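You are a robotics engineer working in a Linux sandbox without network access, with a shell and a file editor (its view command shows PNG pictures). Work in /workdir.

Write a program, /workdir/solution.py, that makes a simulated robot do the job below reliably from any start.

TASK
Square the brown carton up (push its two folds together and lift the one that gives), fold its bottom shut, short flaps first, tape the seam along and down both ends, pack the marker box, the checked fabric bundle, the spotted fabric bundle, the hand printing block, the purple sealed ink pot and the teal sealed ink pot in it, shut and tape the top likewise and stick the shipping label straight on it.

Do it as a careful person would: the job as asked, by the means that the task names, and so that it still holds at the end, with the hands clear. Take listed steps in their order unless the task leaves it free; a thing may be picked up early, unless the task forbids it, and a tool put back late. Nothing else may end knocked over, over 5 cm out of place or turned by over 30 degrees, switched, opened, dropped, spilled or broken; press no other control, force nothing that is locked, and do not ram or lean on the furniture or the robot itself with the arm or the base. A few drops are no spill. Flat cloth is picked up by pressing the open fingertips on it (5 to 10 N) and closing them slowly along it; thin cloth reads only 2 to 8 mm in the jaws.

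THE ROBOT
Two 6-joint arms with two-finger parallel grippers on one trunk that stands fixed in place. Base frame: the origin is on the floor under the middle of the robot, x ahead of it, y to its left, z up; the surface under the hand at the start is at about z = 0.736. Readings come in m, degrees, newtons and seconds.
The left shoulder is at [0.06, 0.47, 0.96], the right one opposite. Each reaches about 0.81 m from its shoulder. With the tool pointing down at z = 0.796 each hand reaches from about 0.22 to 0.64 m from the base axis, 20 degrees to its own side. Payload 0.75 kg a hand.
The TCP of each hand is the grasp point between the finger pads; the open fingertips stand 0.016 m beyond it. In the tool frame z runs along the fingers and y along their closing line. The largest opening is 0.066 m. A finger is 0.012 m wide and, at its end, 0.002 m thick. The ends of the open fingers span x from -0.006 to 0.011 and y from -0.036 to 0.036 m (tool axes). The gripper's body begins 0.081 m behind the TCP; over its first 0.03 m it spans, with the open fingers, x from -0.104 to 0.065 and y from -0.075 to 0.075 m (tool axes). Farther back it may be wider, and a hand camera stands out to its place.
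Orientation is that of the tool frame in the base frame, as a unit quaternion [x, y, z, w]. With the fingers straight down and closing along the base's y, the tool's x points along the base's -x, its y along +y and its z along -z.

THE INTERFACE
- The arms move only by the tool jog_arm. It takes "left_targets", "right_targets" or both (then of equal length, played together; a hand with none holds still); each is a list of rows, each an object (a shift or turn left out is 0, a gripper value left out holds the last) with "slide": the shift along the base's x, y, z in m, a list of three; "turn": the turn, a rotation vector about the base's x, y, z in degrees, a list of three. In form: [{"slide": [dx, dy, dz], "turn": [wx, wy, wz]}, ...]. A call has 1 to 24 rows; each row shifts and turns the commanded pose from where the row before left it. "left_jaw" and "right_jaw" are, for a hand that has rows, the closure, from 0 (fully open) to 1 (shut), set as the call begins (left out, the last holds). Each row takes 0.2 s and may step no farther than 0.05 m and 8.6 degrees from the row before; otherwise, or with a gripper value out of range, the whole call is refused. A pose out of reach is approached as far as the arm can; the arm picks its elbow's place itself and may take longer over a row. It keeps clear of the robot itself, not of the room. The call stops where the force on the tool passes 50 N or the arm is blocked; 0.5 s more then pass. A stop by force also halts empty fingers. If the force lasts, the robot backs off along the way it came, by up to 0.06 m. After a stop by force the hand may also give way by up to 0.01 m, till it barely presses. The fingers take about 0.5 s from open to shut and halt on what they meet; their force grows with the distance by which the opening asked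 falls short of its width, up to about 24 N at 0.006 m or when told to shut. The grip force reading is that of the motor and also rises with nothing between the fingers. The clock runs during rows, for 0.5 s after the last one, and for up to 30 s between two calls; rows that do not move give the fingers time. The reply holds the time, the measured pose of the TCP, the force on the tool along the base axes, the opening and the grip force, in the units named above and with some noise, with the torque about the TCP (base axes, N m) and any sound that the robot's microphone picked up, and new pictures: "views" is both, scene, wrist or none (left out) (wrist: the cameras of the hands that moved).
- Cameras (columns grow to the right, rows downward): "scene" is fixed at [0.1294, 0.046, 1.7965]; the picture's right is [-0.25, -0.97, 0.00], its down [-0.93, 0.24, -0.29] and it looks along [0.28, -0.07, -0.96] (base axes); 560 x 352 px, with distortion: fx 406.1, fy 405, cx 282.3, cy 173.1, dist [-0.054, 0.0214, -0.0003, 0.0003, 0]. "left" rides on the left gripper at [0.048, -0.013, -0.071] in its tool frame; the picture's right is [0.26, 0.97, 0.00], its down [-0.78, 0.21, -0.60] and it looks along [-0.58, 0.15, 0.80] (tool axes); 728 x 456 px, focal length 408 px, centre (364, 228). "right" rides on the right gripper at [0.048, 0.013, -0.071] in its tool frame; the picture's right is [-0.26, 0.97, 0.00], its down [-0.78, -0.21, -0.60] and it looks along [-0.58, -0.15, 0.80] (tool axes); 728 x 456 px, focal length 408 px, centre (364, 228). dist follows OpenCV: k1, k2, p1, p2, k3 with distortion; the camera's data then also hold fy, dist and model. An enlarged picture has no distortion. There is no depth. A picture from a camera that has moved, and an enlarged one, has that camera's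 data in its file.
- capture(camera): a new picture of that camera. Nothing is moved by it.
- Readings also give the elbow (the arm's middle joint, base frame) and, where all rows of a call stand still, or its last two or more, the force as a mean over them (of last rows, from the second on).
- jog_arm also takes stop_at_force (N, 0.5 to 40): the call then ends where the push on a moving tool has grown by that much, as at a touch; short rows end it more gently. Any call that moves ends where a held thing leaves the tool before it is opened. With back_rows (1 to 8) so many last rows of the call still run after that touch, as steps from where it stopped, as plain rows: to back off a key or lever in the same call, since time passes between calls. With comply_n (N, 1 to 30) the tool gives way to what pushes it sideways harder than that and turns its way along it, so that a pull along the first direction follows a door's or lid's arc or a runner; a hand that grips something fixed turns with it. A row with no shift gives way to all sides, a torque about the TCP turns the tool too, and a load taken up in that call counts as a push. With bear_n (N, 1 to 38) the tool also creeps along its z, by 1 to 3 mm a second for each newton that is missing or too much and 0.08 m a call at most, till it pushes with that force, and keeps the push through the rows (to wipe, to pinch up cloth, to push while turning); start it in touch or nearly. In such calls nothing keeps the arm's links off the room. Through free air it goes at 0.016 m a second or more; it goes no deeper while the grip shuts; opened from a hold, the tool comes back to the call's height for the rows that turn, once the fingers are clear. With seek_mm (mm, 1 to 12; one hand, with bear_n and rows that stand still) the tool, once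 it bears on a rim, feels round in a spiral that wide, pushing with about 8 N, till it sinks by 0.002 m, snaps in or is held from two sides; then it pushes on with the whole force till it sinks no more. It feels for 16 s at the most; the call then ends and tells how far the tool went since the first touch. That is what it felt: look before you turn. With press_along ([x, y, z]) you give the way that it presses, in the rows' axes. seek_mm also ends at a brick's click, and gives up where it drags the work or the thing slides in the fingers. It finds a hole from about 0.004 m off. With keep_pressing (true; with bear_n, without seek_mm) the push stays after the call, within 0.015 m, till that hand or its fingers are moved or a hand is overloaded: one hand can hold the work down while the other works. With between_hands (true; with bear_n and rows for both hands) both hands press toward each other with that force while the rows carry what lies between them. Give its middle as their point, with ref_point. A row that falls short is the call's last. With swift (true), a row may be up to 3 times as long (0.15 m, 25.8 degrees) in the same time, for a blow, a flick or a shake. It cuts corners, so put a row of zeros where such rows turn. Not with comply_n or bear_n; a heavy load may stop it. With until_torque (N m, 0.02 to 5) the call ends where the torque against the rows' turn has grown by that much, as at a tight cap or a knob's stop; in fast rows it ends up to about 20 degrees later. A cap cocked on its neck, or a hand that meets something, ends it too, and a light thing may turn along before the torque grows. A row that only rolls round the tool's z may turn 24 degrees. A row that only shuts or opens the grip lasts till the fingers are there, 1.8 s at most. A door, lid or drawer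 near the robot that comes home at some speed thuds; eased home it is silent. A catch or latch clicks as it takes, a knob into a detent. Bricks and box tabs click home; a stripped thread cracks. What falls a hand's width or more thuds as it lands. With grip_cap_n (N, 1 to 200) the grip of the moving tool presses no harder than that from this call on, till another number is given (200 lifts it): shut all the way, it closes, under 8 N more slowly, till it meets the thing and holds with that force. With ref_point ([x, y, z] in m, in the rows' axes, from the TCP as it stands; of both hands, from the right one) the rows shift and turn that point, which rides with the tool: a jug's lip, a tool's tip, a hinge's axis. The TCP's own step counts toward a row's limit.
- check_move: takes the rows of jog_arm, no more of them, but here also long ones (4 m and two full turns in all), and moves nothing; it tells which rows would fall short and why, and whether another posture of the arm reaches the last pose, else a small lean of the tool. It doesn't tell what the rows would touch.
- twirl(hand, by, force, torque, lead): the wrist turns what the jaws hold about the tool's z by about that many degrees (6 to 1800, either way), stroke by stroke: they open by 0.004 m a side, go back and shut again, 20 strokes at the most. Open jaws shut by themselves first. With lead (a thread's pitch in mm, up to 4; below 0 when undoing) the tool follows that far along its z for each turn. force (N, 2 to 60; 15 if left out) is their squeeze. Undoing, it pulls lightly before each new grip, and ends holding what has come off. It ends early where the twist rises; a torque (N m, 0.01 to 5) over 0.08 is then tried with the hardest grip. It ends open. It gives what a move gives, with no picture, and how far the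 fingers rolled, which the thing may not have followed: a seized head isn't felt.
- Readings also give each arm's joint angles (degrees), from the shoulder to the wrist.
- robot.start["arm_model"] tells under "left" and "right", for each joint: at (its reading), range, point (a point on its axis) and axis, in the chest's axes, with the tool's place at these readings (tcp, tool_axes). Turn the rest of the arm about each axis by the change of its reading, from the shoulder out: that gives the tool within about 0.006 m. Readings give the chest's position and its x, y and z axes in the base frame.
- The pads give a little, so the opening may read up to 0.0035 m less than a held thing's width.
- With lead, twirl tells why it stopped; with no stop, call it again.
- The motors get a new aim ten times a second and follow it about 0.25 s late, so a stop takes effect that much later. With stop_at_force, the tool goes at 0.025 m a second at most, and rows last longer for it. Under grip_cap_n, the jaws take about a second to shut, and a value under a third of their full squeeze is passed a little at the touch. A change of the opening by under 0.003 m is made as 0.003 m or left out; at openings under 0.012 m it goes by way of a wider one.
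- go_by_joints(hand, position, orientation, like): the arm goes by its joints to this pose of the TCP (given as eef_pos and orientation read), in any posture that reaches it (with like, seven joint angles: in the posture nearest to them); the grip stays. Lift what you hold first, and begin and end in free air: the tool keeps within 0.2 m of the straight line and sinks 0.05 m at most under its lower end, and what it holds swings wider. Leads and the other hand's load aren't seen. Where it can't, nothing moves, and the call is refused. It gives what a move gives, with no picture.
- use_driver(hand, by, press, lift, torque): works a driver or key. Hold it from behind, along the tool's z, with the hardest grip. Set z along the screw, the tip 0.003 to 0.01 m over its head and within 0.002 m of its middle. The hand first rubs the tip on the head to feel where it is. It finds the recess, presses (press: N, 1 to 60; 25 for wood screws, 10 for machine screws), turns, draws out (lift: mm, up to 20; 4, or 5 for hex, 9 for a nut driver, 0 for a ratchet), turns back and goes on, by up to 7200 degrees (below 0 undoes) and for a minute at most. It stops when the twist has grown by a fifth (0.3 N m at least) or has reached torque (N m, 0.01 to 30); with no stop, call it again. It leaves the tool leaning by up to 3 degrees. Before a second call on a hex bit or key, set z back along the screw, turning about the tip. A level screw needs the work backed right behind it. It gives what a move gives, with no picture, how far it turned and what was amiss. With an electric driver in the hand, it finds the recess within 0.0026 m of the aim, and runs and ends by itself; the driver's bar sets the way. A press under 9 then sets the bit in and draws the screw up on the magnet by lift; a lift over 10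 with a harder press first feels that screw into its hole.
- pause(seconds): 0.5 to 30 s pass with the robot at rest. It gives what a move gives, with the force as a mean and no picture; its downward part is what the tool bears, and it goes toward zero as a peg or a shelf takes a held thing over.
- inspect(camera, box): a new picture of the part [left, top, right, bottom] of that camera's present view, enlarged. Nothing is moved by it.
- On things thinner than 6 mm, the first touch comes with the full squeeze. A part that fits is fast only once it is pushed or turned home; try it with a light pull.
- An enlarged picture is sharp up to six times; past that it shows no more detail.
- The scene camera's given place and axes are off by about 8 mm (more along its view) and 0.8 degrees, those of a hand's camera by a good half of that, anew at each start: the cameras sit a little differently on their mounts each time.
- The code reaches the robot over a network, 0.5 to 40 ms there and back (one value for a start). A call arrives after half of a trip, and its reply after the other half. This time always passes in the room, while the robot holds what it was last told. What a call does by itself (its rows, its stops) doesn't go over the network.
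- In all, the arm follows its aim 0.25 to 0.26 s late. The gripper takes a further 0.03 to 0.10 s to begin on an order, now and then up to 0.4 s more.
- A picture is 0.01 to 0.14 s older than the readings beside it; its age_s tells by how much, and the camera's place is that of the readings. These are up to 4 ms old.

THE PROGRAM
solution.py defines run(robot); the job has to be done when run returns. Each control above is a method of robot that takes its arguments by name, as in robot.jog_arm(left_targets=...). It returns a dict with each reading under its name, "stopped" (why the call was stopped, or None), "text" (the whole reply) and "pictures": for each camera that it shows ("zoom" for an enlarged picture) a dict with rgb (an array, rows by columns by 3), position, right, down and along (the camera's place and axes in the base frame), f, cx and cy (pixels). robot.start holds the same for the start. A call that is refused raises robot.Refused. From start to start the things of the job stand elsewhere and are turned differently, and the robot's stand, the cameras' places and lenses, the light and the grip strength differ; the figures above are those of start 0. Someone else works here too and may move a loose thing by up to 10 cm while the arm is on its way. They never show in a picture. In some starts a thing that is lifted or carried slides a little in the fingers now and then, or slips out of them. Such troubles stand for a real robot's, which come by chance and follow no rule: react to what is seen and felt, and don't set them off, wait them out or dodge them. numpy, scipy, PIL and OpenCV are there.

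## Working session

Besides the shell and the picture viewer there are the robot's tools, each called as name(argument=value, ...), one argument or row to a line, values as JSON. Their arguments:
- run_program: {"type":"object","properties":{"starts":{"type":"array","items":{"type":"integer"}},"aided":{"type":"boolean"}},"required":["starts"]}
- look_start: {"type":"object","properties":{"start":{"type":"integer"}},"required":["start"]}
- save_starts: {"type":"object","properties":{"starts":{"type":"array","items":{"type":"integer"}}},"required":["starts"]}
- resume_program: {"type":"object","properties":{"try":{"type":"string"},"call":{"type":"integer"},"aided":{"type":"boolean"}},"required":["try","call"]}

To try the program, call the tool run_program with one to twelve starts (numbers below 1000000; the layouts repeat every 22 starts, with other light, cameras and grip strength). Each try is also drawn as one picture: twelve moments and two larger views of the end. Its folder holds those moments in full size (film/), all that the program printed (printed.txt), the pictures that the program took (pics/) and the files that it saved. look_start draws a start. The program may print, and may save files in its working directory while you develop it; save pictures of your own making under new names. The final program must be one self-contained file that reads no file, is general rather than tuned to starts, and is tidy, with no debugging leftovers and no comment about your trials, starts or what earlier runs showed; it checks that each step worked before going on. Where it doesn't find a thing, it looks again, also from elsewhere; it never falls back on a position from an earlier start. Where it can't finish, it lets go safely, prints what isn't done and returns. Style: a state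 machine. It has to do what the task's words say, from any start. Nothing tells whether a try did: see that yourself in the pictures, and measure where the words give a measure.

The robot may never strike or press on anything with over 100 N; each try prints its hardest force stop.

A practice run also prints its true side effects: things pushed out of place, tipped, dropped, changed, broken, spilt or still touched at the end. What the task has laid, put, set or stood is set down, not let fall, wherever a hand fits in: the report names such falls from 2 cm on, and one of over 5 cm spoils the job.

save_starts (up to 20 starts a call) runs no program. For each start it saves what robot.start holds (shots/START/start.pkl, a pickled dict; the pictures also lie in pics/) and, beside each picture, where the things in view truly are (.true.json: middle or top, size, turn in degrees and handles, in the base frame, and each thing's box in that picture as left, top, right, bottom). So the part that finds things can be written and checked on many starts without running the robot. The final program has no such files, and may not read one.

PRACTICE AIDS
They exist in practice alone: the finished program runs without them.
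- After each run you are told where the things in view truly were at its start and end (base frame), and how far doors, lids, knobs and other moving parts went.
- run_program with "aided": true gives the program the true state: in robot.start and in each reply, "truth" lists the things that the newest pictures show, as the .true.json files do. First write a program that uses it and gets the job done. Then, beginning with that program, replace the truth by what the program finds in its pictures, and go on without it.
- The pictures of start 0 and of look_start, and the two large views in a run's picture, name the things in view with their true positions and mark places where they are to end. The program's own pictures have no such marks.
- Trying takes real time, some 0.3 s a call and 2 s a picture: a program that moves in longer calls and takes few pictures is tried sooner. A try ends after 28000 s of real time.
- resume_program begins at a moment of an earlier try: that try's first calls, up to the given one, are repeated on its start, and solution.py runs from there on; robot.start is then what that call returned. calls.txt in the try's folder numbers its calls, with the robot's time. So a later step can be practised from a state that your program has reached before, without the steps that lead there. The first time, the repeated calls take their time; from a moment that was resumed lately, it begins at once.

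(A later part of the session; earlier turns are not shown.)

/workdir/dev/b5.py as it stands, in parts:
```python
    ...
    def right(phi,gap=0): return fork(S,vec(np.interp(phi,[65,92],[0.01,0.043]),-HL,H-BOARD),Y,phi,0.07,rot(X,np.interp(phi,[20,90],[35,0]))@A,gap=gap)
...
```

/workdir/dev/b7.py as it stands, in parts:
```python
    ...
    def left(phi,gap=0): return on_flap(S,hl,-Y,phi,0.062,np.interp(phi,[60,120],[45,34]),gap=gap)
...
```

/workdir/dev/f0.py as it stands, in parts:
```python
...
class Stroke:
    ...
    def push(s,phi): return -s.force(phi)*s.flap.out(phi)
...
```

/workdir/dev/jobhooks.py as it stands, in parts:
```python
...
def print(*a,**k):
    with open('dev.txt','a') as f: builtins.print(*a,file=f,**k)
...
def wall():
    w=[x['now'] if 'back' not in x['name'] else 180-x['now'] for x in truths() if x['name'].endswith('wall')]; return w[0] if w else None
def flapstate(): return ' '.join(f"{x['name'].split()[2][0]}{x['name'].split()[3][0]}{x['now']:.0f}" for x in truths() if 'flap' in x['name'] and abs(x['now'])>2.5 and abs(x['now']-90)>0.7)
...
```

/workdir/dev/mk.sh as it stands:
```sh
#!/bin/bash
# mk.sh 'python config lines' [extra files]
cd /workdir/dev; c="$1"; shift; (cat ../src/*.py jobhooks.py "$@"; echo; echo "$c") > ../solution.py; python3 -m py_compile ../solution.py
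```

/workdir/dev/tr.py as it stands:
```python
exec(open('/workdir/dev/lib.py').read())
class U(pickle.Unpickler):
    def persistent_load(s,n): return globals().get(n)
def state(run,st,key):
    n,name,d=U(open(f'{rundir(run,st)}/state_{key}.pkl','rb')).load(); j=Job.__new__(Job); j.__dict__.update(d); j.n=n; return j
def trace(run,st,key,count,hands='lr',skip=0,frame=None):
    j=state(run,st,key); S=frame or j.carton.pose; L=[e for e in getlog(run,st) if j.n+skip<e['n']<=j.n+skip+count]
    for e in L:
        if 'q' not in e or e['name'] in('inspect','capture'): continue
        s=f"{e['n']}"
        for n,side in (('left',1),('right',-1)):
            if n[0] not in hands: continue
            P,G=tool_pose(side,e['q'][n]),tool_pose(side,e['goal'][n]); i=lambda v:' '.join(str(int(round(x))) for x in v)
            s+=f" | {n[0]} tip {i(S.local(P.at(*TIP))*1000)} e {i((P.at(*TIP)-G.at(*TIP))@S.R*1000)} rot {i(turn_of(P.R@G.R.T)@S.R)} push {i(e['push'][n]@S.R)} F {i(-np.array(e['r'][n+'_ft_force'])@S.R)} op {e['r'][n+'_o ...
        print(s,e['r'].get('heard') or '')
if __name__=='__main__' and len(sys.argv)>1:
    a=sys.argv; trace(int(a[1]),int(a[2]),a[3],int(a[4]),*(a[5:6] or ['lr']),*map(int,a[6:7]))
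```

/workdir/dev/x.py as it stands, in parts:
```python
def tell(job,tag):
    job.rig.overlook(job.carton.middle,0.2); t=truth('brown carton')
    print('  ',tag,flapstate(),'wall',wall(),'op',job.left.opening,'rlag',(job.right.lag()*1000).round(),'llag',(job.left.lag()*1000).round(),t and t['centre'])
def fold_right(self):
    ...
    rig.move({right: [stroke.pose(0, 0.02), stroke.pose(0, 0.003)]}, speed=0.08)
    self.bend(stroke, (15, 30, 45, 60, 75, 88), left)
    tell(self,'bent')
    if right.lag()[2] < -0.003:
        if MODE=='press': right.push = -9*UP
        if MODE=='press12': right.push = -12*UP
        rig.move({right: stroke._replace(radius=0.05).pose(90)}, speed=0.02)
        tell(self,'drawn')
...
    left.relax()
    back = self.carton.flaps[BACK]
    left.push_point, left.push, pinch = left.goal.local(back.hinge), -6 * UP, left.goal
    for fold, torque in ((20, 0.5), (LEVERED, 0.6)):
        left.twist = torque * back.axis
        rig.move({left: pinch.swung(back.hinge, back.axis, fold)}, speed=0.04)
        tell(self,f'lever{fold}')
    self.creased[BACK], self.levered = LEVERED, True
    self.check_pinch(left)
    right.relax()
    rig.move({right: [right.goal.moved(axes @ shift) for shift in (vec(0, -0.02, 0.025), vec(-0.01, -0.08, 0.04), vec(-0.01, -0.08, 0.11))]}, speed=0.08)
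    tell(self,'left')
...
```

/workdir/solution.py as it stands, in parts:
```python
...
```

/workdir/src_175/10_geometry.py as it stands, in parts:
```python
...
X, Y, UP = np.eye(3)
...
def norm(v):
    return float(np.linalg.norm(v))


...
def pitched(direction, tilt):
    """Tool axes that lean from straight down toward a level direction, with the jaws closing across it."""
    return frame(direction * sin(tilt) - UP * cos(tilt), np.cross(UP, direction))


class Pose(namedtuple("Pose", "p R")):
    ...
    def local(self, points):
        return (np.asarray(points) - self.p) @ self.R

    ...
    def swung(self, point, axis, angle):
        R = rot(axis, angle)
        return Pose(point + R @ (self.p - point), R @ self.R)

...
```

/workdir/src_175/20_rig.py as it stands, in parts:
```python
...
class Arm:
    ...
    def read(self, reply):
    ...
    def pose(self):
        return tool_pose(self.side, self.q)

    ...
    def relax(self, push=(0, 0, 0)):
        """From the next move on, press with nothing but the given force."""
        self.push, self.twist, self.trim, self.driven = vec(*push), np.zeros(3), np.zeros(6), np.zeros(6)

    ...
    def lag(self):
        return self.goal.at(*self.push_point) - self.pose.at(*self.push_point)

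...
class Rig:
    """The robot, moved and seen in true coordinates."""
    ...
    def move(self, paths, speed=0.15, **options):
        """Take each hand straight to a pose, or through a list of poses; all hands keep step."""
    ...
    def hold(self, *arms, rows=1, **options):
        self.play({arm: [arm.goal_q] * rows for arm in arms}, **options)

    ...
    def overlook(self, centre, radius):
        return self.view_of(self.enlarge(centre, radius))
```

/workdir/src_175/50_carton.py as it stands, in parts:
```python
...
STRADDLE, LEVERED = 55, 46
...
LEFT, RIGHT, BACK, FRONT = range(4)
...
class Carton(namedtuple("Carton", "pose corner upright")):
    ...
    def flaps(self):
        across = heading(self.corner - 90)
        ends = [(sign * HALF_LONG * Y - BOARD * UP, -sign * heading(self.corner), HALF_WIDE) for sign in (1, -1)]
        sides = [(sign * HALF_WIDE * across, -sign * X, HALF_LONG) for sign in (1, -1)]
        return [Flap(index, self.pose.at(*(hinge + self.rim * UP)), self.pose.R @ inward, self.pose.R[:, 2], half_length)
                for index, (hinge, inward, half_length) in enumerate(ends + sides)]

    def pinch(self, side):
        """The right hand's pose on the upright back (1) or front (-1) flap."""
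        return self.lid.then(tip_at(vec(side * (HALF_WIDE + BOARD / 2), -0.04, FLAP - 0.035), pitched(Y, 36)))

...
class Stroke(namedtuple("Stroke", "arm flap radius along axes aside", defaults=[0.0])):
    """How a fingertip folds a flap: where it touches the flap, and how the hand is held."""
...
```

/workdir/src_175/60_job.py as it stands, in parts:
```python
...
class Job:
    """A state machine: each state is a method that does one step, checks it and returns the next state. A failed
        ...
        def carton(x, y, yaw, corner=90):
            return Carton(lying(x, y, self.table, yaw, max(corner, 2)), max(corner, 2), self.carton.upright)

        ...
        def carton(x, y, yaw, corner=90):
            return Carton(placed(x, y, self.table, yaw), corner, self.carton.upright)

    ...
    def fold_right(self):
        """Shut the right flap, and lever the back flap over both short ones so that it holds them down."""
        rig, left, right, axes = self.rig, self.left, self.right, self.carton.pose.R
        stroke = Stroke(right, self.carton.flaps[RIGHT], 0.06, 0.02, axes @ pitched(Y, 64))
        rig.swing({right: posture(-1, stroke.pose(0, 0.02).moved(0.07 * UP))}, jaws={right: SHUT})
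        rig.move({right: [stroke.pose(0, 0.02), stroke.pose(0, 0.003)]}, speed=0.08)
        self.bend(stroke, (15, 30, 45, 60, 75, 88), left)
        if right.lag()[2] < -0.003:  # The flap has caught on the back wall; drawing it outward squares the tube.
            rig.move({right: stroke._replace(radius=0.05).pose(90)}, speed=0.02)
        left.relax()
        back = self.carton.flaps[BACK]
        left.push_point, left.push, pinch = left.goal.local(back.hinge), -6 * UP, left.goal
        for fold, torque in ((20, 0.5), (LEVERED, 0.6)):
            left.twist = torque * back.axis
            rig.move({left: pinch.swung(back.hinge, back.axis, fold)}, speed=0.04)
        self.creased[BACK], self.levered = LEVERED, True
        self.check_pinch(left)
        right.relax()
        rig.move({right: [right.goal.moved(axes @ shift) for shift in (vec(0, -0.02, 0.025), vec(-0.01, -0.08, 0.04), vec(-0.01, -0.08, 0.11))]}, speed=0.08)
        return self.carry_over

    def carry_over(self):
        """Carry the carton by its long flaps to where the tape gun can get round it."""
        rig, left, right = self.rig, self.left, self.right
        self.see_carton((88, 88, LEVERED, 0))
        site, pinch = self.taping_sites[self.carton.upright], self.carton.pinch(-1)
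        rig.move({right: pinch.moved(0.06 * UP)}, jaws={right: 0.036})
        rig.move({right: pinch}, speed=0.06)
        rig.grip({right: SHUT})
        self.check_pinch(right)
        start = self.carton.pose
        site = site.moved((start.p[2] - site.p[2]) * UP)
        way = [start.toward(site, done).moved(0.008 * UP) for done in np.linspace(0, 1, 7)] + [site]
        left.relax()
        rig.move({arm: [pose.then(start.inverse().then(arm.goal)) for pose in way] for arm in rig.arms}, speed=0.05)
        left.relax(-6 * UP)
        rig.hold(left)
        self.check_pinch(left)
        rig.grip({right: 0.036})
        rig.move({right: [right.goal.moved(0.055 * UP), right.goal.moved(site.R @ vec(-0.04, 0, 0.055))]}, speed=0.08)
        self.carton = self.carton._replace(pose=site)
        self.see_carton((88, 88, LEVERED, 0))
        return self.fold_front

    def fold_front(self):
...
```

resume_program(
  try="175_start105",
  call=150,
  aided=true,
)

```text
start 105: the program ran to its end; ended at 230 s after 15 calls; force stops 0; side effects: kit carton back bottom is still touched; kit carton right bottom is still touched; kit carton left bottom is still touched; picture: runs/183_start105/film.png
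truly, at the start (base frame, m): brown carton middle [0.421, -0.04, 0.736], turned -84.0 degrees; marker box middle [0.666, 0.229, 0.744], turned -85.0 degrees; brown carton inside top [0.377, -0.045, 0.823], turned -84.0 degrees; checked fabric bundle middle [0.398, 0.3, 0.75], turned -62.0 degrees; spotted fabric bundle middle [0.549, 0.275, 0.75], turned -67.0 degrees; hand printing block middle [0.58, 0.154, 0.756], turned -113.0 degrees; sealed ink pot middle [0.391, 0.181, 0.755], turned -66.0 degrees; sealed ink pot middle [0.472, 0.196, 0.755], turned -102.0 degrees; shipping label middle [0.41, -0.586, 0.809], turned -67.0 degrees; brown carton left wall middle [0.418, -0.005, 0.743], turned to 2.0 degrees (shut 90.0, open 0.0); brown carton left top flap middle [0.507, 0.004, 0.743], turned to 0.0 degrees (shut 90.0, open 0.0); brown carton left bottom flap middle [0.328, -0.015, 0.743], turned to 0.0 degrees (shut 90.0, open 0.0); brown carton front bottom flap middle [0.328, -0.051, 0.736], turned to 0.0 degrees (shut 90.0, open 0.0); brown carton front top flap middle [0.515, -0.03, 0.736], turned to 0.0 degrees (shut 90.0, open 0.0); brown carton back bottom flap middle [0.347, -0.22, 0.746], turned to 0.0 degrees (shut 90.0, open 0.0); brown carton back wall middle [0.44, -0.209, 0.746], turned to 178.0 degrees (shut 90.0, open 0.0)
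truly, at the end (base frame, m): marker box middle [0.666, 0.229, 0.744], turned -85.0 degrees; brown carton inside top [0.387, -0.037, 0.916], turned -94.0 degrees; checked fabric bundle middle [0.398, 0.3, 0.75], turned -62.0 degrees; spotted fabric bundle middle [0.549, 0.275, 0.75], turned -67.0 degrees; hand printing block middle [0.58, 0.154, 0.756], turned -113.0 degrees; sealed ink pot middle [0.391, 0.181, 0.755], turned -66.0 degrees; sealed ink pot middle [0.472, 0.196, 0.755], turned -102.0 degrees; shipping label middle [0.41, -0.586, 0.809], turned -67.0 degrees; brown carton right bottom flap middle [0.38, -0.114, 0.924], turned to 81.8 degrees (shut 90.0, open 0.0); brown carton right wall middle [0.379, -0.156, 0.872], turned to 91.5 degrees (shut 90.0, open 0.0); brown carton left bottom flap middle [0.394, 0.044, 0.92], turned to 87.4 degrees (shut 90.0, open 0.0); brown carton back bottom flap middle [0.452, -0.037, 0.961], turned to 29.3 degrees (shut 90.0, open 0.0); brown carton back wall middle [0.475, -0.039, 0.873], turned to 88.5 degrees (shut 90.0, open 0.0); brown carton left wall middle [0.397, 0.087, 0.872], turned to 91.5 degrees (shut 90.0, open 0.0); brown carton front bottom flap middle [0.299, -0.031, 0.964], turned to -1.5 degrees (shut 90.0, open 0.0); brown carton right top flap middle [0.38, -0.156, 0.782], turned to 0.8 degrees (shut 90.0, open 0.0)
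truly, parts that move: brown carton left wall turns from 90 (shut) to 0 (open) degrees: 2 at the start, 2 to 91.5 on the way, 91.5 at the end; brown carton left top flap turns from 90 (shut) to 0 (open) degrees: 0 at the start, 0 to 0 on the way, 0 at the end; brown carton left bottom flap turns from 90 (shut) to 0 (open) degrees: 0 at the start, 0 to 87.4 on the way, 87.4 at the end; brown carton front bottom flap turns from 90 (shut) to 0 (open) degrees: 0 at the start, -1.5 to 0 on the way, -1.5 at the end; brown carton front top flap turns from 90 (shut) to 0 (open) degrees: 0 at the start, 0 to 0 on the way, 0 at the end; brown carton back bottom flap turns from 90 (shut) to 0 (open) degrees: 0 at the start, -0.7 to 29.3 on the way, 29.3 at the end; brown carton back wall turns from 90 (shut) to 0 (open) degrees: 178 at the start, 88.5 to 178 on the way, 88.5 at the end; brown carton back top flap turns from 90 (shut) to 0 (open) degrees: 0.8 at the start, 0.8 to 0.8 on the way, 0.8 at the end
```

```bash
cd /workdir && cat runs/183_start105/dev.txt
```

```text
== 153 fold_right t=212 k=0.88
   bent rb76 lb79 wall 87.5 op 0.0026 rlag [-8.  4. -9.] llag [-3. -0. -3.] [0.301, -0.028, 0.871]
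   drawn rb78 lb79 wall 87.5 op 0.0026 rlag [-5.  1. -8.] llag [-3. -0. -3.] [0.301, -0.028, 0.871]
   lever20 rb79 lb84 bb15 wall 90.4 op 0.0032 rlag [-4.  2. -7.] llag [-4. -6. -1.] [0.301, -0.029, 0.871]
   lever46 rb82 lb87 bb29 wall 91.5 op 0.0141 rlag [-2.  2. -5.] llag [-10. -10.  -8.] [0.301, -0.031, 0.871]
fold_right: the left hand does not hold the flap
== 168 review_flaps t=230 k=1.32
end 168
```

```bash
cd /workdir; python3 dev/tr.py 183 105 fold_right 16 lr 5; python3 - <<'EOF'
s=open('/workdir/dev/x.py').read()
s=s.replace("    left.relax()\n    back","""    if MODE=='ramp':
        for f in (8,12,16):
            right.push=-f*UP; rig.hold(right,rows=2); tell(self,f'press{f}')
        for f in (4,8):
            right.push=-12*UP-f*axes[:,1]; rig.hold(right,rows=2); tell(self,f'pull{f}')
        right.push=-5*UP; rig.hold(right,rows=2); tell(self,f'eased')
    left.relax()
    back""")
open('/workdir/dev/x.py','w').write(s)
EOF
dev/mk.sh "MODE='ramp';STOP='carry_over REVIEW';RESUME=('181_start105','fold_right')" x.py
```

```text
159 | l tip 87 68 193 e 0 -1 2 rot 0 0 0 push 0 -3 0 F -3 0 0 op 2.6 | r tip -16 -72 217 e 2 -2 -2 rot 0 0 0 push 0 3 -4 F 5 8 -6 op 0.0 
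160 | l tip 88 69 193 e 1 0 2 rot 0 0 0 push 0 -1 0 F -12 4 -1 op 2.6 | r tip -15 -66 206 e 3 -3 0 rot 0 0 0 push 0 1 -5 F 7 10 -9 op 0.0 
161 | l tip 89 70 193 e 2 1 2 rot 0 0 1 push 0 0 0 F -3 2 1 op 2.6 | r tip -9 -62 203 e 9 -3 9 rot 1 -1 -1 push 0 0 -4 F 4 7 -15 op 0.0 
163 | l tip 89 70 193 e 1 1 2 rot 0 0 1 push 0 0 0 F -3 1 0 op 2.6 | r tip -13 -70 200 e 5 -1 8 rot 1 -1 -1 push 0 0 -9 F -4 -2 -13 op 0.0 
165 | l tip 89 76 193 e 3 7 1 rot 0 0 1 push 0 0 -6 F -11 4 -5 op 3.2 | r tip -14 -71 199 e 4 -2 7 rot 0 -1 -1 push 0 0 -9 F -3 0 -11 op 0.0 
167 | l tip 89 79 198 e 6 10 6 rot -2 4 3 push 0 0 -6 F -5 -2 -9 op 14.1 | r tip -15 -71 197 e 2 -2 5 rot 0 -1 0 push 0 0 -9 F -2 0 -10 op 0.0 
```

resume_program(
  try="175_start105",
  call=150,
  aided=true,
)

```text
start 105: the program ran to its end; ended at 238 s after 29 calls; force stops 0; side effects: kit carton left bottom is still touched; kit carton back bottom is still touched; picture: runs/184_start105/film.png
truly, at the start (base frame, m): brown carton middle [0.421, -0.04, 0.736], turned -84.0 degrees; marker box middle [0.666, 0.229, 0.744], turned -85.0 degrees; brown carton inside top [0.377, -0.045, 0.823], turned -84.0 degrees; checked fabric bundle middle [0.398, 0.3, 0.75], turned -62.0 degrees; spotted fabric bundle middle [0.549, 0.275, 0.75], turned -67.0 degrees; hand printing block middle [0.58, 0.154, 0.756], turned -113.0 degrees; sealed ink pot middle [0.391, 0.181, 0.755], turned -66.0 degrees; sealed ink pot middle [0.472, 0.196, 0.755], turned -102.0 degrees; shipping label middle [0.41, -0.586, 0.809], turned -67.0 degrees; brown carton left wall middle [0.418, -0.005, 0.743], turned to 2.0 degrees (shut 90.0, open 0.0); brown carton left top flap middle [0.507, 0.004, 0.743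], turned to 0.0 degrees (shut 90.0, open 0.0); brown carton left bottom flap middle [0.328, -0.015, 0.743], turned to 0.0 degrees (shut 90.0, open 0.0); brown carton front bottom flap middle [0.328, -0.051, 0.736], turned to 0.0 degrees (shut 90.0, open 0.0); brown carton front top flap middle [0.515, -0.03, 0.736], turned to 0.0 degrees (shut 90.0, open 0.0); brown carton back bottom flap middle [0.347, -0.22, 0.746], turned to 0.0 degrees (shut 90.0, open 0.0); brown carton back wall middle [0.44, -0.209, 0.746], turned to 178.0 degrees (shut 90.0, open 0.0)
truly, at the end (base frame, m): brown carton middle [0.3, -0.031, 0.871], turned -95.0 degrees; marker box middle [0.666, 0.229, 0.744], turned -85.0 degrees; brown carton inside top [0.386, -0.039, 0.915], turned -95.0 degrees; checked fabric bundle middle [0.398, 0.3, 0.75], turned -62.0 degrees; spotted fabric bundle middle [0.549, 0.275, 0.75], turned -67.0 degrees; hand printing block middle [0.58, 0.154, 0.756], turned -113.0 degrees; sealed ink pot middle [0.391, 0.181, 0.755], turned -66.0 degrees; sealed ink pot middle [0.472, 0.196, 0.755], turned -102.0 degrees; shipping label middle [0.41, -0.586, 0.809], turned -67.0 degrees; brown carton left bottom flap middle [0.394, 0.041, 0.919], turned to 87.9 degrees (shut 90.0, open 0.0); brown carton back bottom flap middle [0.444, -0.041, 0.953], turned to 43.3 degrees (shut 90.0, open 0.0); brown carton back wall middle [0.473, -0.043, 0.871], turned to 89.1 degrees (shut 90.0, open 0.0); brown carton left wall middle [0.397, 0.084, 0.871], turned to 90.9 degrees (shut 90.0, open 0.0); brown carton right bottom flap middle [0.379, -0.116, 0.921], turned to 85.8 degrees (shut 90.0, open 0.0); brown carton right wall middle [0.376, -0.159, 0.871], turned to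 90.9 degrees (shut 90.0, open 0.0); brown carton front bottom flap middle [0.299, -0.031, 0.964], turned to -1.5 degrees (shut 90.0, open 0.0)
truly, parts that move: brown carton left wall turns from 90 (shut) to 0 (open) degrees: 2 at the start, 2 to 90.9 on the way, 90.9 at the end; brown carton left top flap turns from 90 (shut) to 0 (open) degrees: 0 at the start, 0 to 0 on the way, 0 at the end; brown carton left bottom flap turns from 90 (shut) to 0 (open) degrees: 0 at the start, 0 to 87.9 on the way, 87.9 at the end; brown carton front bottom flap turns from 90 (shut) to 0 (open) degrees: 0 at the start, -1.7 to 0 on the way, -1.5 at the end; brown carton front top flap turns from 90 (shut) to 0 (open) degrees: 0 at the start, 0 to 0 on the way, 0 at the end; brown carton back bottom flap turns from 90 (shut) to 0 (open) degrees: 0 at the start, -0.7 to 43.3 on the way, 43.3 at the end; brown carton back wall turns from 90 (shut) to 0 (open) degrees: 178 at the start, 89.1 to 178 on the way, 89.1 at the end; brown carton back top flap turns from 90 (shut) to 0 (open) degrees: 0.8 at the start, 0.4 to 0.8 on the way, 0.4 at the end
```

```bash
cd /workdir && d=$(ls -d runs/*_start105 | tail -1); echo $d; cat $d/dev.txt; n=${d#runs/}; python3 dev/tr.py ${n%_*} 105 fold_right 30 r 7
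```

```text
runs/184_start105
== 153 fold_right t=212 k=0.88
   bent rb78 lb79 wall 87.6 op 0.0026 rlag [-6.  2. -7.] llag [-1. -1. -3.] [0.3, -0.028, 0.871]
   drawn rb80 lb79 wall 87.6 op 0.0024 rlag [-3. -0. -7.] llag [-1. -1. -3.] [0.3, -0.028, 0.871]
   press8 rb80 lb79 wall 87.6 op 0.0024 rlag [-2.  2. -6.] llag [-1. -1. -3.] [0.3, -0.028, 0.871]
   press12 rb80 lb79 wall 87.6 op 0.0024 rlag [-1.  2. -6.] llag [-1. -1. -3.] [0.3, -0.028, 0.871]
   press16 rb82 lb79 wall 87.6 op 0.0024 rlag [-1.  4. -5.] llag [-1. -1. -3.] [0.3, -0.028, 0.871]
   pull4 rb82 lb79 wall 87.6 op 0.0024 rlag [-5.  8. -4.] llag [-1. -1. -3.] [0.3, -0.028, 0.871]
   pull8 rb82 lb79 wall 87.6 op 0.0024 rlag [-11.  13.  -3.] llag [-1. -2. -3.] [0.3, -0.028, 0.871]
   eased rb82 lb79 wall 87.6 op 0.0024 rlag [-1.  4. -4.] llag [-1. -1. -3.] [0.3, -0.028, 0.871]
   lever20 rb83 lb84 bb16 wall 89.4 op 0.0032 rlag [ 0.  4. -4.] llag [-2. -3. -1.] [0.3, -0.029, 0.871]
   lever46 rb86 lb88 bb42 wall 90.9 op 0.0036 rlag [ 1.  3. -3.] llag [-2. -5.  2.] [0.3, -0.031, 0.871]
   left lb88 bb43 rb86 wall 90.9 op 0.0032 rlag [-0.  0. -0.] llag [-2. -5.  2.] [0.3, -0.031, 0.871]
== 182 carry_over t=238 k=1.27
end 182
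161 | r tip -11 -62 201 e 7 -2 7 rot 1 0 -1 push 0 0 -4 F 3 6 -13 op 0.0 
163 | r tip -15 -68 199 e 3 1 7 rot 0 -1 0 push 0 0 -4 F -5 -4 -6 op 0.0 
165 | r tip -15 -71 198 e 3 -2 6 rot 0 -1 0 push 0 0 -8 F -5 -3 -11 op 0.0 
167 | r tip -16 -71 197 e 1 -2 6 rot 0 -1 0 push 0 0 -12 F -4 0 -14 op 0.0 
169 | r tip -16 -73 196 e 2 -4 5 rot 0 -1 0 push 0 0 -16 F 0 3 -18 op 0.0 
171 | r tip -12 -77 196 e 6 -8 4 rot 0 -1 -1 push 0 -4 -12 F -1 2 -15 op 0.0 
173 | r tip -6 -82 195 e 11 -12 3 rot 0 -1 -2 push 0 -8 -12 F -1 0 -14 op 0.0 
175 | r tip -17 -73 196 e 1 -4 4 rot 0 -1 0 push 0 0 -5 F -1 1 -7 op 0.0 
177 | r tip -18 -73 196 e 0 -4 4 rot 0 -1 0 push 0 0 -5 F 0 0 -5 op 0.0 
179 | r tip -19 -72 194 e -1 -3 3 rot 0 -1 0 push 0 0 -5 F -2 -1 -3 op 0.0 
181 | r tip -27 -149 302 e 0 0 0 rot 0 0 0 push 0 0 0 F -1 -2 7 op 0.0 
```

```bash
cd /workdir && python3 - <<'EOF'
s=open('/workdir/dev/x.py').read()
s=s.replace("for fold, torque in ((20, 0.5), (LEVERED, 0.6)):","for fold, torque in SEQ:")
open('/workdir/dev/x.py','w').write(s)
EOF
dev/mk.sh "MODE='press';SEQ=((20,0.5),(12,0.25),(5,0),(20,0.5),(46,0.6));STOP='carry_over REVIEW';RESUME=('181_start105','fold_right')" x.py
```

```text
(no output)
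```

resume_program(
  try="175_start105",
  call=150,
  aided=true,
)

```text
start 105: the program ran to its end; ended at 237 s after 23 calls; force stops 0; side effects: kit carton back bottom is still touched; kit carton left bottom is still touched; picture: runs/185_start105/film.png
truly, at the start (base frame, m): brown carton middle [0.421, -0.04, 0.736], turned -84.0 degrees; marker box middle [0.666, 0.229, 0.744], turned -85.0 degrees; brown carton inside top [0.377, -0.045, 0.823], turned -84.0 degrees; checked fabric bundle middle [0.398, 0.3, 0.75], turned -62.0 degrees; spotted fabric bundle middle [0.549, 0.275, 0.75], turned -67.0 degrees; hand printing block middle [0.58, 0.154, 0.756], turned -113.0 degrees; sealed ink pot middle [0.391, 0.181, 0.755], turned -66.0 degrees; sealed ink pot middle [0.472, 0.196, 0.755], turned -102.0 degrees; shipping label middle [0.41, -0.586, 0.809], turned -67.0 degrees; brown carton left wall middle [0.418, -0.005, 0.743], turned to 2.0 degrees (shut 90.0, open 0.0); brown carton left top flap middle [0.507, 0.004, 0.743], turned to 0.0 degrees (shut 90.0, open 0.0); brown carton left bottom flap middle [0.328, -0.015, 0.743], turned to 0.0 degrees (shut 90.0, open 0.0); brown carton front bottom flap middle [0.328, -0.051, 0.736], turned to 0.0 degrees (shut 90.0, open 0.0); brown carton front top flap middle [0.515, -0.03, 0.736], turned to 0.0 degrees (shut 90.0, open 0.0); brown carton back bottom flap middle [0.347, -0.22, 0.746], turned to 0.0 degrees (shut 90.0, open 0.0); brown carton back wall middle [0.44, -0.209, 0.746], turned to 178.0 degrees (shut 90.0, open 0.0)
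truly, at the end (base frame, m): brown carton middle [0.3, -0.029, 0.871], turned -94.0 degrees; marker box middle [0.666, 0.229, 0.744], turned -85.0 degrees; brown carton inside top [0.387, -0.035, 0.915], turned -94.0 degrees; checked fabric bundle middle [0.398, 0.3, 0.75], turned -62.0 degrees; spotted fabric bundle middle [0.549, 0.275, 0.75], turned -67.0 degrees; hand printing block middle [0.58, 0.154, 0.756], turned -113.0 degrees; sealed ink pot middle [0.391, 0.181, 0.755], turned -66.0 degrees; sealed ink pot middle [0.472, 0.196, 0.755], turned -102.0 degrees; shipping label middle [0.41, -0.586, 0.809], turned -67.0 degrees; brown carton left bottom flap middle [0.392, 0.042, 0.919], turned to 88.2 degrees (shut 90.0, open 0.0); brown carton back bottom flap middle [0.443, -0.042, 0.952], turned to 45.0 degrees (shut 90.0, open 0.0); brown carton back wall middle [0.473, -0.044, 0.871], turned to 90.9 degrees (shut 90.0, open 0.0); brown carton left wall middle [0.396, 0.085, 0.871], turned to 89.1 degrees (shut 90.0, open 0.0); brown carton right bottom flap middle [0.381, -0.115, 0.919], turned to 87.6 degrees (shut 90.0, open 0.0); brown carton front bottom flap middle [0.299, -0.028, 0.964], turned to -1.5 degrees (shut 90.0, open 0.0); brown carton right wall middle [0.378, -0.158, 0.871], turned to 89.1 degrees (shut 90.0, open 0.0)
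truly, parts that move: brown carton left wall turns from 90 (shut) to 0 (open) degrees: 2 at the start, 2 to 90.3 on the way, 89.1 at the end; brown carton left top flap turns from 90 (shut) to 0 (open) degrees: 0 at the start, 0 to 0 on the way, 0 at the end; brown carton left bottom flap turns from 90 (shut) to 0 (open) degrees: 0 at the start, 0 to 88.2 on the way, 88.2 at the end; brown carton front bottom flap turns from 90 (shut) to 0 (open) degrees: 0 at the start, -1.5 to 0 on the way, -1.5 at the end; brown carton front top flap turns from 90 (shut) to 0 (open) degrees: 0 at the start, 0 to 0 on the way, 0 at the end; brown carton back bottom flap turns from 90 (shut) to 0 (open) degrees: 0 at the start, -0.8 to 45 on the way, 45 at the end; brown carton back wall turns from 90 (shut) to 0 (open) degrees: 178 at the start, 89.7 to 178 on the way, 90.9 at the end; brown carton back top flap turns from 90 (shut) to 0 (open) degrees: 0.8 at the start, 0.8 to 0.8 on the way, 0.8 at the end
```

```bash
cd /workdir && d=$(ls -d runs/*_start105 | tail -1); echo $d; cat $d/dev.txt
```

```text
runs/185_start105
== 153 fold_right t=212 k=0.88
   bent rb77 lb79 wall 87.5 op 0.0026 rlag [-8.  3. -9.] llag [-1. -0. -3.] [0.3, -0.029, 0.871]
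   drawn rb78 lb79 wall 87.5 op 0.0026 rlag [-4.  1. -8.] llag [-1. -0. -3.] [0.3, -0.029, 0.871]
   lever20 rb79 lb84 bb15 wall 90.3 op 0.0032 rlag [-3.  2. -7.] llag [-4. -6. -1.] [0.301, -0.029, 0.871]
   lever12 rb87 lb84 bb11 wall 90.1 op 0.0027 rlag [ 1.  3. -1.] llag [-6. -5. -1.] [0.304, -0.029, 0.871]
   lever5 rb87 bb5 lb83 wall 90.1 op 0.0026 rlag [ 1.  3. -1.] llag [-6. -5. -1.] [0.303, -0.029, 0.871]
   lever20 rb88 lb84 bb18 wall 89.4 op 0.0027 rlag [ 1.  3. -1.] llag [-3. -5. -0.] [0.301, -0.029, 0.871]
   lever46 rb88 lb88 bb45 wall 89.1 op 0.0026 rlag [ 1.  3. -1.] llag [-1. -5.  2.] [0.3, -0.029, 0.871]
   left lb88 bb45 rb88 wall 89.1 op 0.0026 rlag [1. 1. 2.] llag [-1. -5.  2.] [0.3, -0.029, 0.871]
== 176 carry_over t=237 k=1.29
end 176
```

```bash
cd /workdir && python3 - <<'EOF'
p='/workdir/src/60_job.py'; s=open(p).read()
old=s[s.index("        if right.lag()[2] < -0.003:  # The flap has caught"):s.index("        self.creased[BACK], self.levered = LEVERED, True")]
new='''        left.relax(-6 * UP)
        left.push_point = pinch.local(back.hinge)
        for _ in range(2):
            if right.lag()[2] < -0.0025:  # The flap binds in a tube that is askew; rocking the back flap squares it.
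                right.push = -8 * UP
                rig.move({right: stroke._replace(radius=0.05).pose(90)}, speed=0.02)
                lever((20, 0.5), (8, 0.1))
        lever((20, 0.5), (LEVERED, 0.6))
'''
s=s.replace(old,new)
old='''        stroke = Stroke(right, self.carton.flaps[RIGHT], 0.06, 0.02, axes @ pitched(Y, 64))
'''
new=old+'''        back, pinch = self.carton.flaps[BACK], left.goal

        def lever(*steps):
            for fold, torque in steps:
                left.twist = torque * back.axis
                rig.move({left: pinch.swung(back.hinge, back.axis, fold)}, speed=0.04)

'''
assert s.count(old)==1
s=s.replace(old,new)
open(p,'w').write(s)
EOF
sed -n '/def fold_right/,/return self.carry_over/p' src/60_job.py
cat > dev/x.py <<'EOF'

def tell(job,tag):
    job.rig.overlook(job.carton.middle,0.2)
    print('  ',tag,flapstate(),'wall',wall(),'op',job.left.opening,'rlag',(job.right.lag()*1000).round())
_fr=Job.fold_right
def fold_right(self):
    m=Rig.move
    def mv(rig,paths,*a,**k):
        m(rig,paths,*a,**k)
        if self.left.push[2]==-6: tell(self,f'{len(paths)}{list(paths)[0].name[0]} {norm(self.left.twist):.1f}')
    Rig.move=mv
    try: return _fr(self)
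    finally: Rig.move=m
Job.fold_right=fold_right
EOF
dev/mk.sh "STOP='take_gun'" x.py
```

```text
    def fold_right(self):
        """Shut the right flap, and lever the back flap over both short ones so that it holds them down."""
        rig, left, right, axes = self.rig, self.left, self.right, self.carton.pose.R
        stroke = Stroke(right, self.carton.flaps[RIGHT], 0.06, 0.02, axes @ pitched(Y, 64))
        back, pinch = self.carton.flaps[BACK], left.goal

        def lever(*steps):
            for fold, torque in steps:
                left.twist = torque * back.axis
                rig.move({left: pinch.swung(back.hinge, back.axis, fold)}, speed=0.04)

        rig.swing({right: posture(-1, stroke.pose(0, 0.02).moved(0.07 * UP))}, jaws={right: SHUT})
        rig.move({right: [stroke.pose(0, 0.02), stroke.pose(0, 0.003)]}, speed=0.08)
        self.bend(stroke, (15, 30, 45, 60, 75, 88), left)
        left.relax(-6 * UP)
        left.push_point = pinch.local(back.hinge)
        for _ in range(2):
            if right.lag()[2] < -0.0025:  # The flap binds in a tube that is askew; rocking the back flap squares it.
                right.push = -8 * UP
                rig.move({right: stroke._replace(radius=0.05).pose(90)}, speed=0.02)
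                lever((20, 0.5), (8, 0.1))
        lever((20, 0.5), (LEVERED, 0.6))
        self.creased[BACK], self.levered = LEVERED, True
        self.check_pinch(left)
        right.relax()
        rig.move({right: [right.goal.moved(axes @ shift) for shift in (vec(0, -0.02, 0.025), vec(-0.01, -0.08, 0.04), vec(-0.01, -0.08, 0.11))]}, speed=0.08)
        return self.carry_over
```

run_program(
  starts=[82,86,91,74,70,1037,1005,84,85,80,60,105],
  aided=true,
)

```text
start 82: the program ran to its end; ended at 291 s after 197 calls; force stops 0; side effects: kit carton back bottom is still touched; kit carton front bottom is still touched; picture: runs/186_start82/film.png
truly, at the start (base frame, m): brown carton middle [0.451, 0.045, 0.735], turned -92.0 degrees; marker box middle [0.633, 0.264, 0.743], turned -96.0 degrees; brown carton inside top [0.407, 0.046, 0.821], turned -92.0 degrees; checked fabric bundle middle [0.381, 0.337, 0.749], turned -87.0 degrees; spotted fabric bundle middle [0.526, 0.332, 0.749], turned -87.0 degrees; hand printing block middle [0.532, 0.232, 0.754], turned -84.0 degrees; sealed ink pot middle [0.352, 0.238, 0.753], turned -72.0 degrees; sealed ink pot middle [0.442, 0.235, 0.753], turned -72.0 degrees; shipping label middle [0.429, -0.495, 0.808], turned -92.0 degrees; brown carton back bottom flap middle [0.352, -0.122, 0.744], turned to 0.0 degrees (shut 90.0, open 0.0); brown carton front bottom flap middle [0.358, 0.048, 0.735], turned to 0.0 degrees (shut 90.0, open 0.0); brown carton back wall middle [0.446, -0.125, 0.744], turned to 178.0 degrees (shut 90.0, open 0.0); brown carton left bottom flap middle [0.363, 0.082, 0.741], turned to 0.0 degrees (shut 90.0, open 0.0); brown carton left wall middle [0.452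, 0.08, 0.741], turned to 2.0 degrees (shut 90.0, open 0.0); brown carton back top flap middle [0.54, -0.128, 0.744], turned to 0.0 degrees (shut 90.0, open 0.0); brown carton front top flap middle [0.545, 0.042, 0.735], turned to 0.0 degrees (shut 90.0, open 0.0)
truly, at the end (base frame, m): brown carton middle [0.362, -0.116, 0.869], turned -38.0 degrees; marker box middle [0.633, 0.264, 0.743], turned -96.0 degrees; brown carton inside top [0.416, -0.048, 0.914], turned -38.0 degrees; checked fabric bundle middle [0.381, 0.337, 0.749], turned -87.0 degrees; spotted fabric bundle middle [0.526, 0.332, 0.749], turned -87.0 degrees; hand printing block middle [0.532, 0.232, 0.754], turned -84.0 degrees; sealed ink pot middle [0.352, 0.238, 0.753], turned -72.0 degrees; sealed ink pot middle [0.442, 0.235, 0.753], turned -72.0 degrees; shipping label middle [0.429, -0.495, 0.808], turned -92.0 degrees; brown carton left bottom flap middle [0.355, -0.001, 0.916], turned to 90.0 degrees (shut 90.0, open 0.0); brown carton back bottom flap middle [0.446, -0.015, 0.92], turned to 90.3 degrees (shut 90.0, open 0.0); brown carton front bottom flap middle [0.389, -0.082, 0.92], turned to 90.3 degrees (shut 90.0, open 0.0); brown carton left wall middle [0.322, 0.027, 0.869], turned to 88.9 degrees (shut 90.0, open 0.0); brown carton back wall middle [0.472, 0.018, 0.869], turned to 91.1 degrees (shut 90.0, open 0.0); brown carton right bottom flap middle [0.479, -0.097, 0.916], turned to 90.0 degrees (shut 90.0, open 0.0); brown carton left top flap middle [0.321, 0.027, 0.779], turned to -1.2 degrees (shut 90.0, open 0.0)
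truly, parts that move: brown carton back bottom flap turns from 90 (shut) to 0 (open) degrees: 0 at the start, -11.9 to 90.3 on the way, 90.3 at the end; brown carton front bottom flap turns from 90 (shut) to 0 (open) degrees: 0 at the start, -0.9 to 90.3 on the way, 90.3 at the end; brown carton back wall turns from 90 (shut) to 0 (open) degrees: 178 at the start, 45 to 178 on the way, 91.1 at the end; brown carton left bottom flap turns from 90 (shut) to 0 (open) degrees: 0 at the start, 0 to 92.9 on the way, 90 at the end; brown carton left wall turns from 90 (shut) to 0 (open) degrees: 2 at the start, 2 to 135 on the way, 88.9 at the end; brown carton back top flap turns from 90 (shut) to 0 (open) degrees: 0 at the start, -0.6 to 2.2 on the way, 2.2 at the end; brown carton front top flap turns from 90 (shut) to 0 (open) degrees: 0 at the start, -1.3 to 1.5 on the way, 1.4 at the end; brown carton right wall turns from 90 (shut) to 0 (open) degrees: 2 at the start, 2 to 135 on the way, 88.9 at the end

start 86: the program ran to its end; ended at 301 s after 210 calls; force stops 0; side effects: kit carton back bottom is still touched; kit carton front bottom is still touched; picture: runs/186_start86/film.png
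truly, at the start (base frame, m): brown carton middle [0.464, 0.014, 0.743], turned -95.0 degrees; marker box middle [0.657, 0.224, 0.751], turned -99.0 degrees; brown carton inside top [0.42, 0.017, 0.83], turned -95.0 degrees; checked fabric bundle middle [0.408, 0.309, 0.757], turned -90.0 degrees; spotted fabric bundle middle [0.552, 0.298, 0.757], turned -90.0 degrees; hand printing block middle [0.554, 0.197, 0.763], turned -87.0 degrees; sealed ink pot middle [0.375, 0.211, 0.762], turned -75.0 degrees; sealed ink pot middle [0.465, 0.204, 0.762], turned -75.0 degrees; shipping label middle [0.416, -0.524, 0.817], turned -95.0 degrees; brown carton back bottom flap middle [0.357, -0.148, 0.753], turned to 0.0 degrees (shut 90.0, open 0.0); brown carton back wall middle [0.451, -0.156, 0.753], turned to 178.0 degrees (shut 90.0, open 0.0); brown carton front bottom flap middle [0.371, 0.021, 0.743], turned to 0.0 degrees (shut 90.0, open 0.0); brown carton left bottom flap middle [0.378, 0.056, 0.75], turned to 0.0 degrees (shut 90.0, open 0.0); brown carton left wall middle [0.467, 0.049, 0.75], turned to 2.0 degrees (shut 90.0, open 0.0); brown carton back top flap middle [0.544, -0.163, 0.753], turned to 0.0 degrees (shut 90.0, open 0.0); brown carton front top flap middle [0.558, 0.006, 0.743], turned to 0.0 degrees (shut 90.0, open 0.0)
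truly, at the end (base frame, m): brown carton middle [0.365, -0.119, 0.878], turned -38.0 degrees; marker box middle [0.657, 0.224, 0.751], turned -99.0 degrees; checked fabric bundle middle [0.408, 0.309, 0.757], turned -90.0 degrees; spotted fabric bundle middle [0.552, 0.298, 0.757], turned -90.0 degrees; hand printing block middle [0.554, 0.197, 0.763], turned -87.0 degrees; sealed ink pot middle [0.375, 0.211, 0.762], turned -75.0 degrees; sealed ink pot middle [0.465, 0.204, 0.762], turned -75.0 degrees; shipping label middle [0.416, -0.524, 0.817], turned -95.0 degrees; brown carton left bottom flap middle [0.357, -0.003, 0.925], turned to 90.0 degrees (shut 90.0, open 0.0); brown carton back bottom flap middle [0.447, -0.018, 0.928], turned to 90.3 degrees (shut 90.0, open 0.0); brown carton front bottom flap middle [0.391, -0.085, 0.928], turned to 90.3 degrees (shut 90.0, open 0.0); brown carton left wall middle [0.324, 0.024, 0.878], turned to 89.1 degrees (shut 90.0, open 0.0); brown carton back wall middle [0.474, 0.016, 0.878], turned to 90.9 degrees (shut 90.0, open 0.0); brown carton right bottom flap middle [0.482, -0.099, 0.925], turned to 90.0 degrees (shut 90.0, open 0.0); brown carton left top flap middle [0.323, 0.025, 0.788], turned to -1.2 degrees (shut 90.0, open 0.0); brown carton right wall middle [0.515, -0.126, 0.878], turned to 89.1 degrees (shut 90.0, open 0.0)
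truly, parts that move: brown carton back bottom flap turns from 90 (shut) to 0 (open) degrees: 0 at the start, -9.7 to 90.3 on the way, 90.3 at the end; brown carton back wall turns from 90 (shut) to 0 (open) degrees: 178 at the start, 45 to 178 on the way, 90.9 at the end; brown carton front bottom flap turns from 90 (shut) to 0 (open) degrees: 0 at the start, -1.7 to 90.3 on the way, 90.3 at the end; brown carton left bottom flap turns from 90 (shut) to 0 (open) degrees: 0 at the start, 0 to 94.7 on the way, 90 at the end; brown carton left wall turns from 90 (shut) to 0 (open) degrees: 2 at the start, 2 to 135 on the way, 89.1 at the end; brown carton back top flap turns from 90 (shut) to 0 (open) degrees: 0 at the start, -0.7 to 1.7 on the way, 1.5 at the end; brown carton front top flap turns from 90 (shut) to 0 (open) degrees: 0 at the start, -3.3 to 1.6 on the way, 1.2 at the end; brown carton right top flap turns from 90 (shut) to 0 (open) degrees: -0 at the start, -0 to 1.1 on the way, 1.1 at the end

start 91: the program ran to its end; ended at 301 s after 207 calls; force stops 0; side effects: kit carton back bottom is still touched; kit carton front bottom is still touched; picture: runs/186_start91/film.png
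truly, at the start (base frame, m): brown carton middle [0.456, 0.062, 0.742], turned -102.0 degrees; marker box middle [0.657, 0.293, 0.751], turned -104.0 degrees; brown carton inside top [0.412, 0.071, 0.829], turned -102.0 degrees; checked fabric bundle middle [0.325, 0.412, 0.757], turned -70.0 degrees; spotted fabric bundle middle [0.51, 0.44, 0.757], turned -100.0 degrees; hand printing block middle [0.497, 0.31, 0.762], turned -96.0 degrees; sealed ink pot middle [0.335, 0.31, 0.761], turned -51.0 degrees; sealed ink pot middle [0.427, 0.311, 0.761], turned -79.0 degrees; shipping label middle [0.462, -0.485, 0.816], turned -81.0 degrees; brown carton back bottom flap middle [0.33, -0.085, 0.752], turned to 0.0 degrees (shut 90.0, open 0.0); brown carton back wall middle [0.421, -0.104, 0.752], turned to 178.0 degrees (shut 90.0, open 0.0); brown carton front bottom flap middle [0.364, 0.081, 0.742], turned to 0.0 degrees (shut 90.0, open 0.0); brown carton left bottom flap middle [0.375, 0.115, 0.749], turned to 0.0 degrees (shut 90.0, open 0.0); brown carton left wall middle [0.463, 0.097, 0.749], turned to 2.0 degrees (shut 90.0, open 0.0); brown carton back top flap middle [0.513, -0.123, 0.752], turned to 0.0 degrees (shut 90.0, open 0.0); brown carton front top flap middle [0.548, 0.043, 0.742], turned to 0.0 degrees (shut 90.0, open 0.0)
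truly, at the end (base frame, m): brown carton middle [0.355, -0.117, 0.877], turned -39.0 degrees; marker box middle [0.657, 0.293, 0.751], turned -104.0 degrees; brown carton inside top [0.409, -0.049, 0.922], turned -39.0 degrees; checked fabric bundle middle [0.325, 0.412, 0.757], turned -70.0 degrees; spotted fabric bundle middle [0.51, 0.44, 0.757], turned -100.0 degrees; hand printing block middle [0.497, 0.31, 0.762], turned -96.0 degrees; sealed ink pot middle [0.335, 0.31, 0.761], turned -51.0 degrees; sealed ink pot middle [0.427, 0.311, 0.761], turned -79.0 degrees; shipping label middle [0.462, -0.485, 0.816], turned -81.0 degrees; brown carton left bottom flap middle [0.35, -0.003, 0.924], turned to 90.0 degrees (shut 90.0, open 0.0); brown carton front bottom flap middle [0.382, -0.083, 0.928], turned to 90.3 degrees (shut 90.0, open 0.0); brown carton back bottom flap middle [0.442, -0.019, 0.928], turned to 90.3 degrees (shut 90.0, open 0.0); brown carton left wall middle [0.317, 0.025, 0.877], turned to 87.7 degrees (shut 90.0, open 0.0); brown carton back wall middle [0.469, 0.015, 0.877], turned to 92.3 degrees (shut 90.0, open 0.0); brown carton right bottom flap middle [0.474, -0.099, 0.924], turned to 90.0 degrees (shut 90.0, open 0.0); brown carton left top flap middle [0.316, 0.026, 0.787], turned to -1.2 degrees (shut 90.0, open 0.0)
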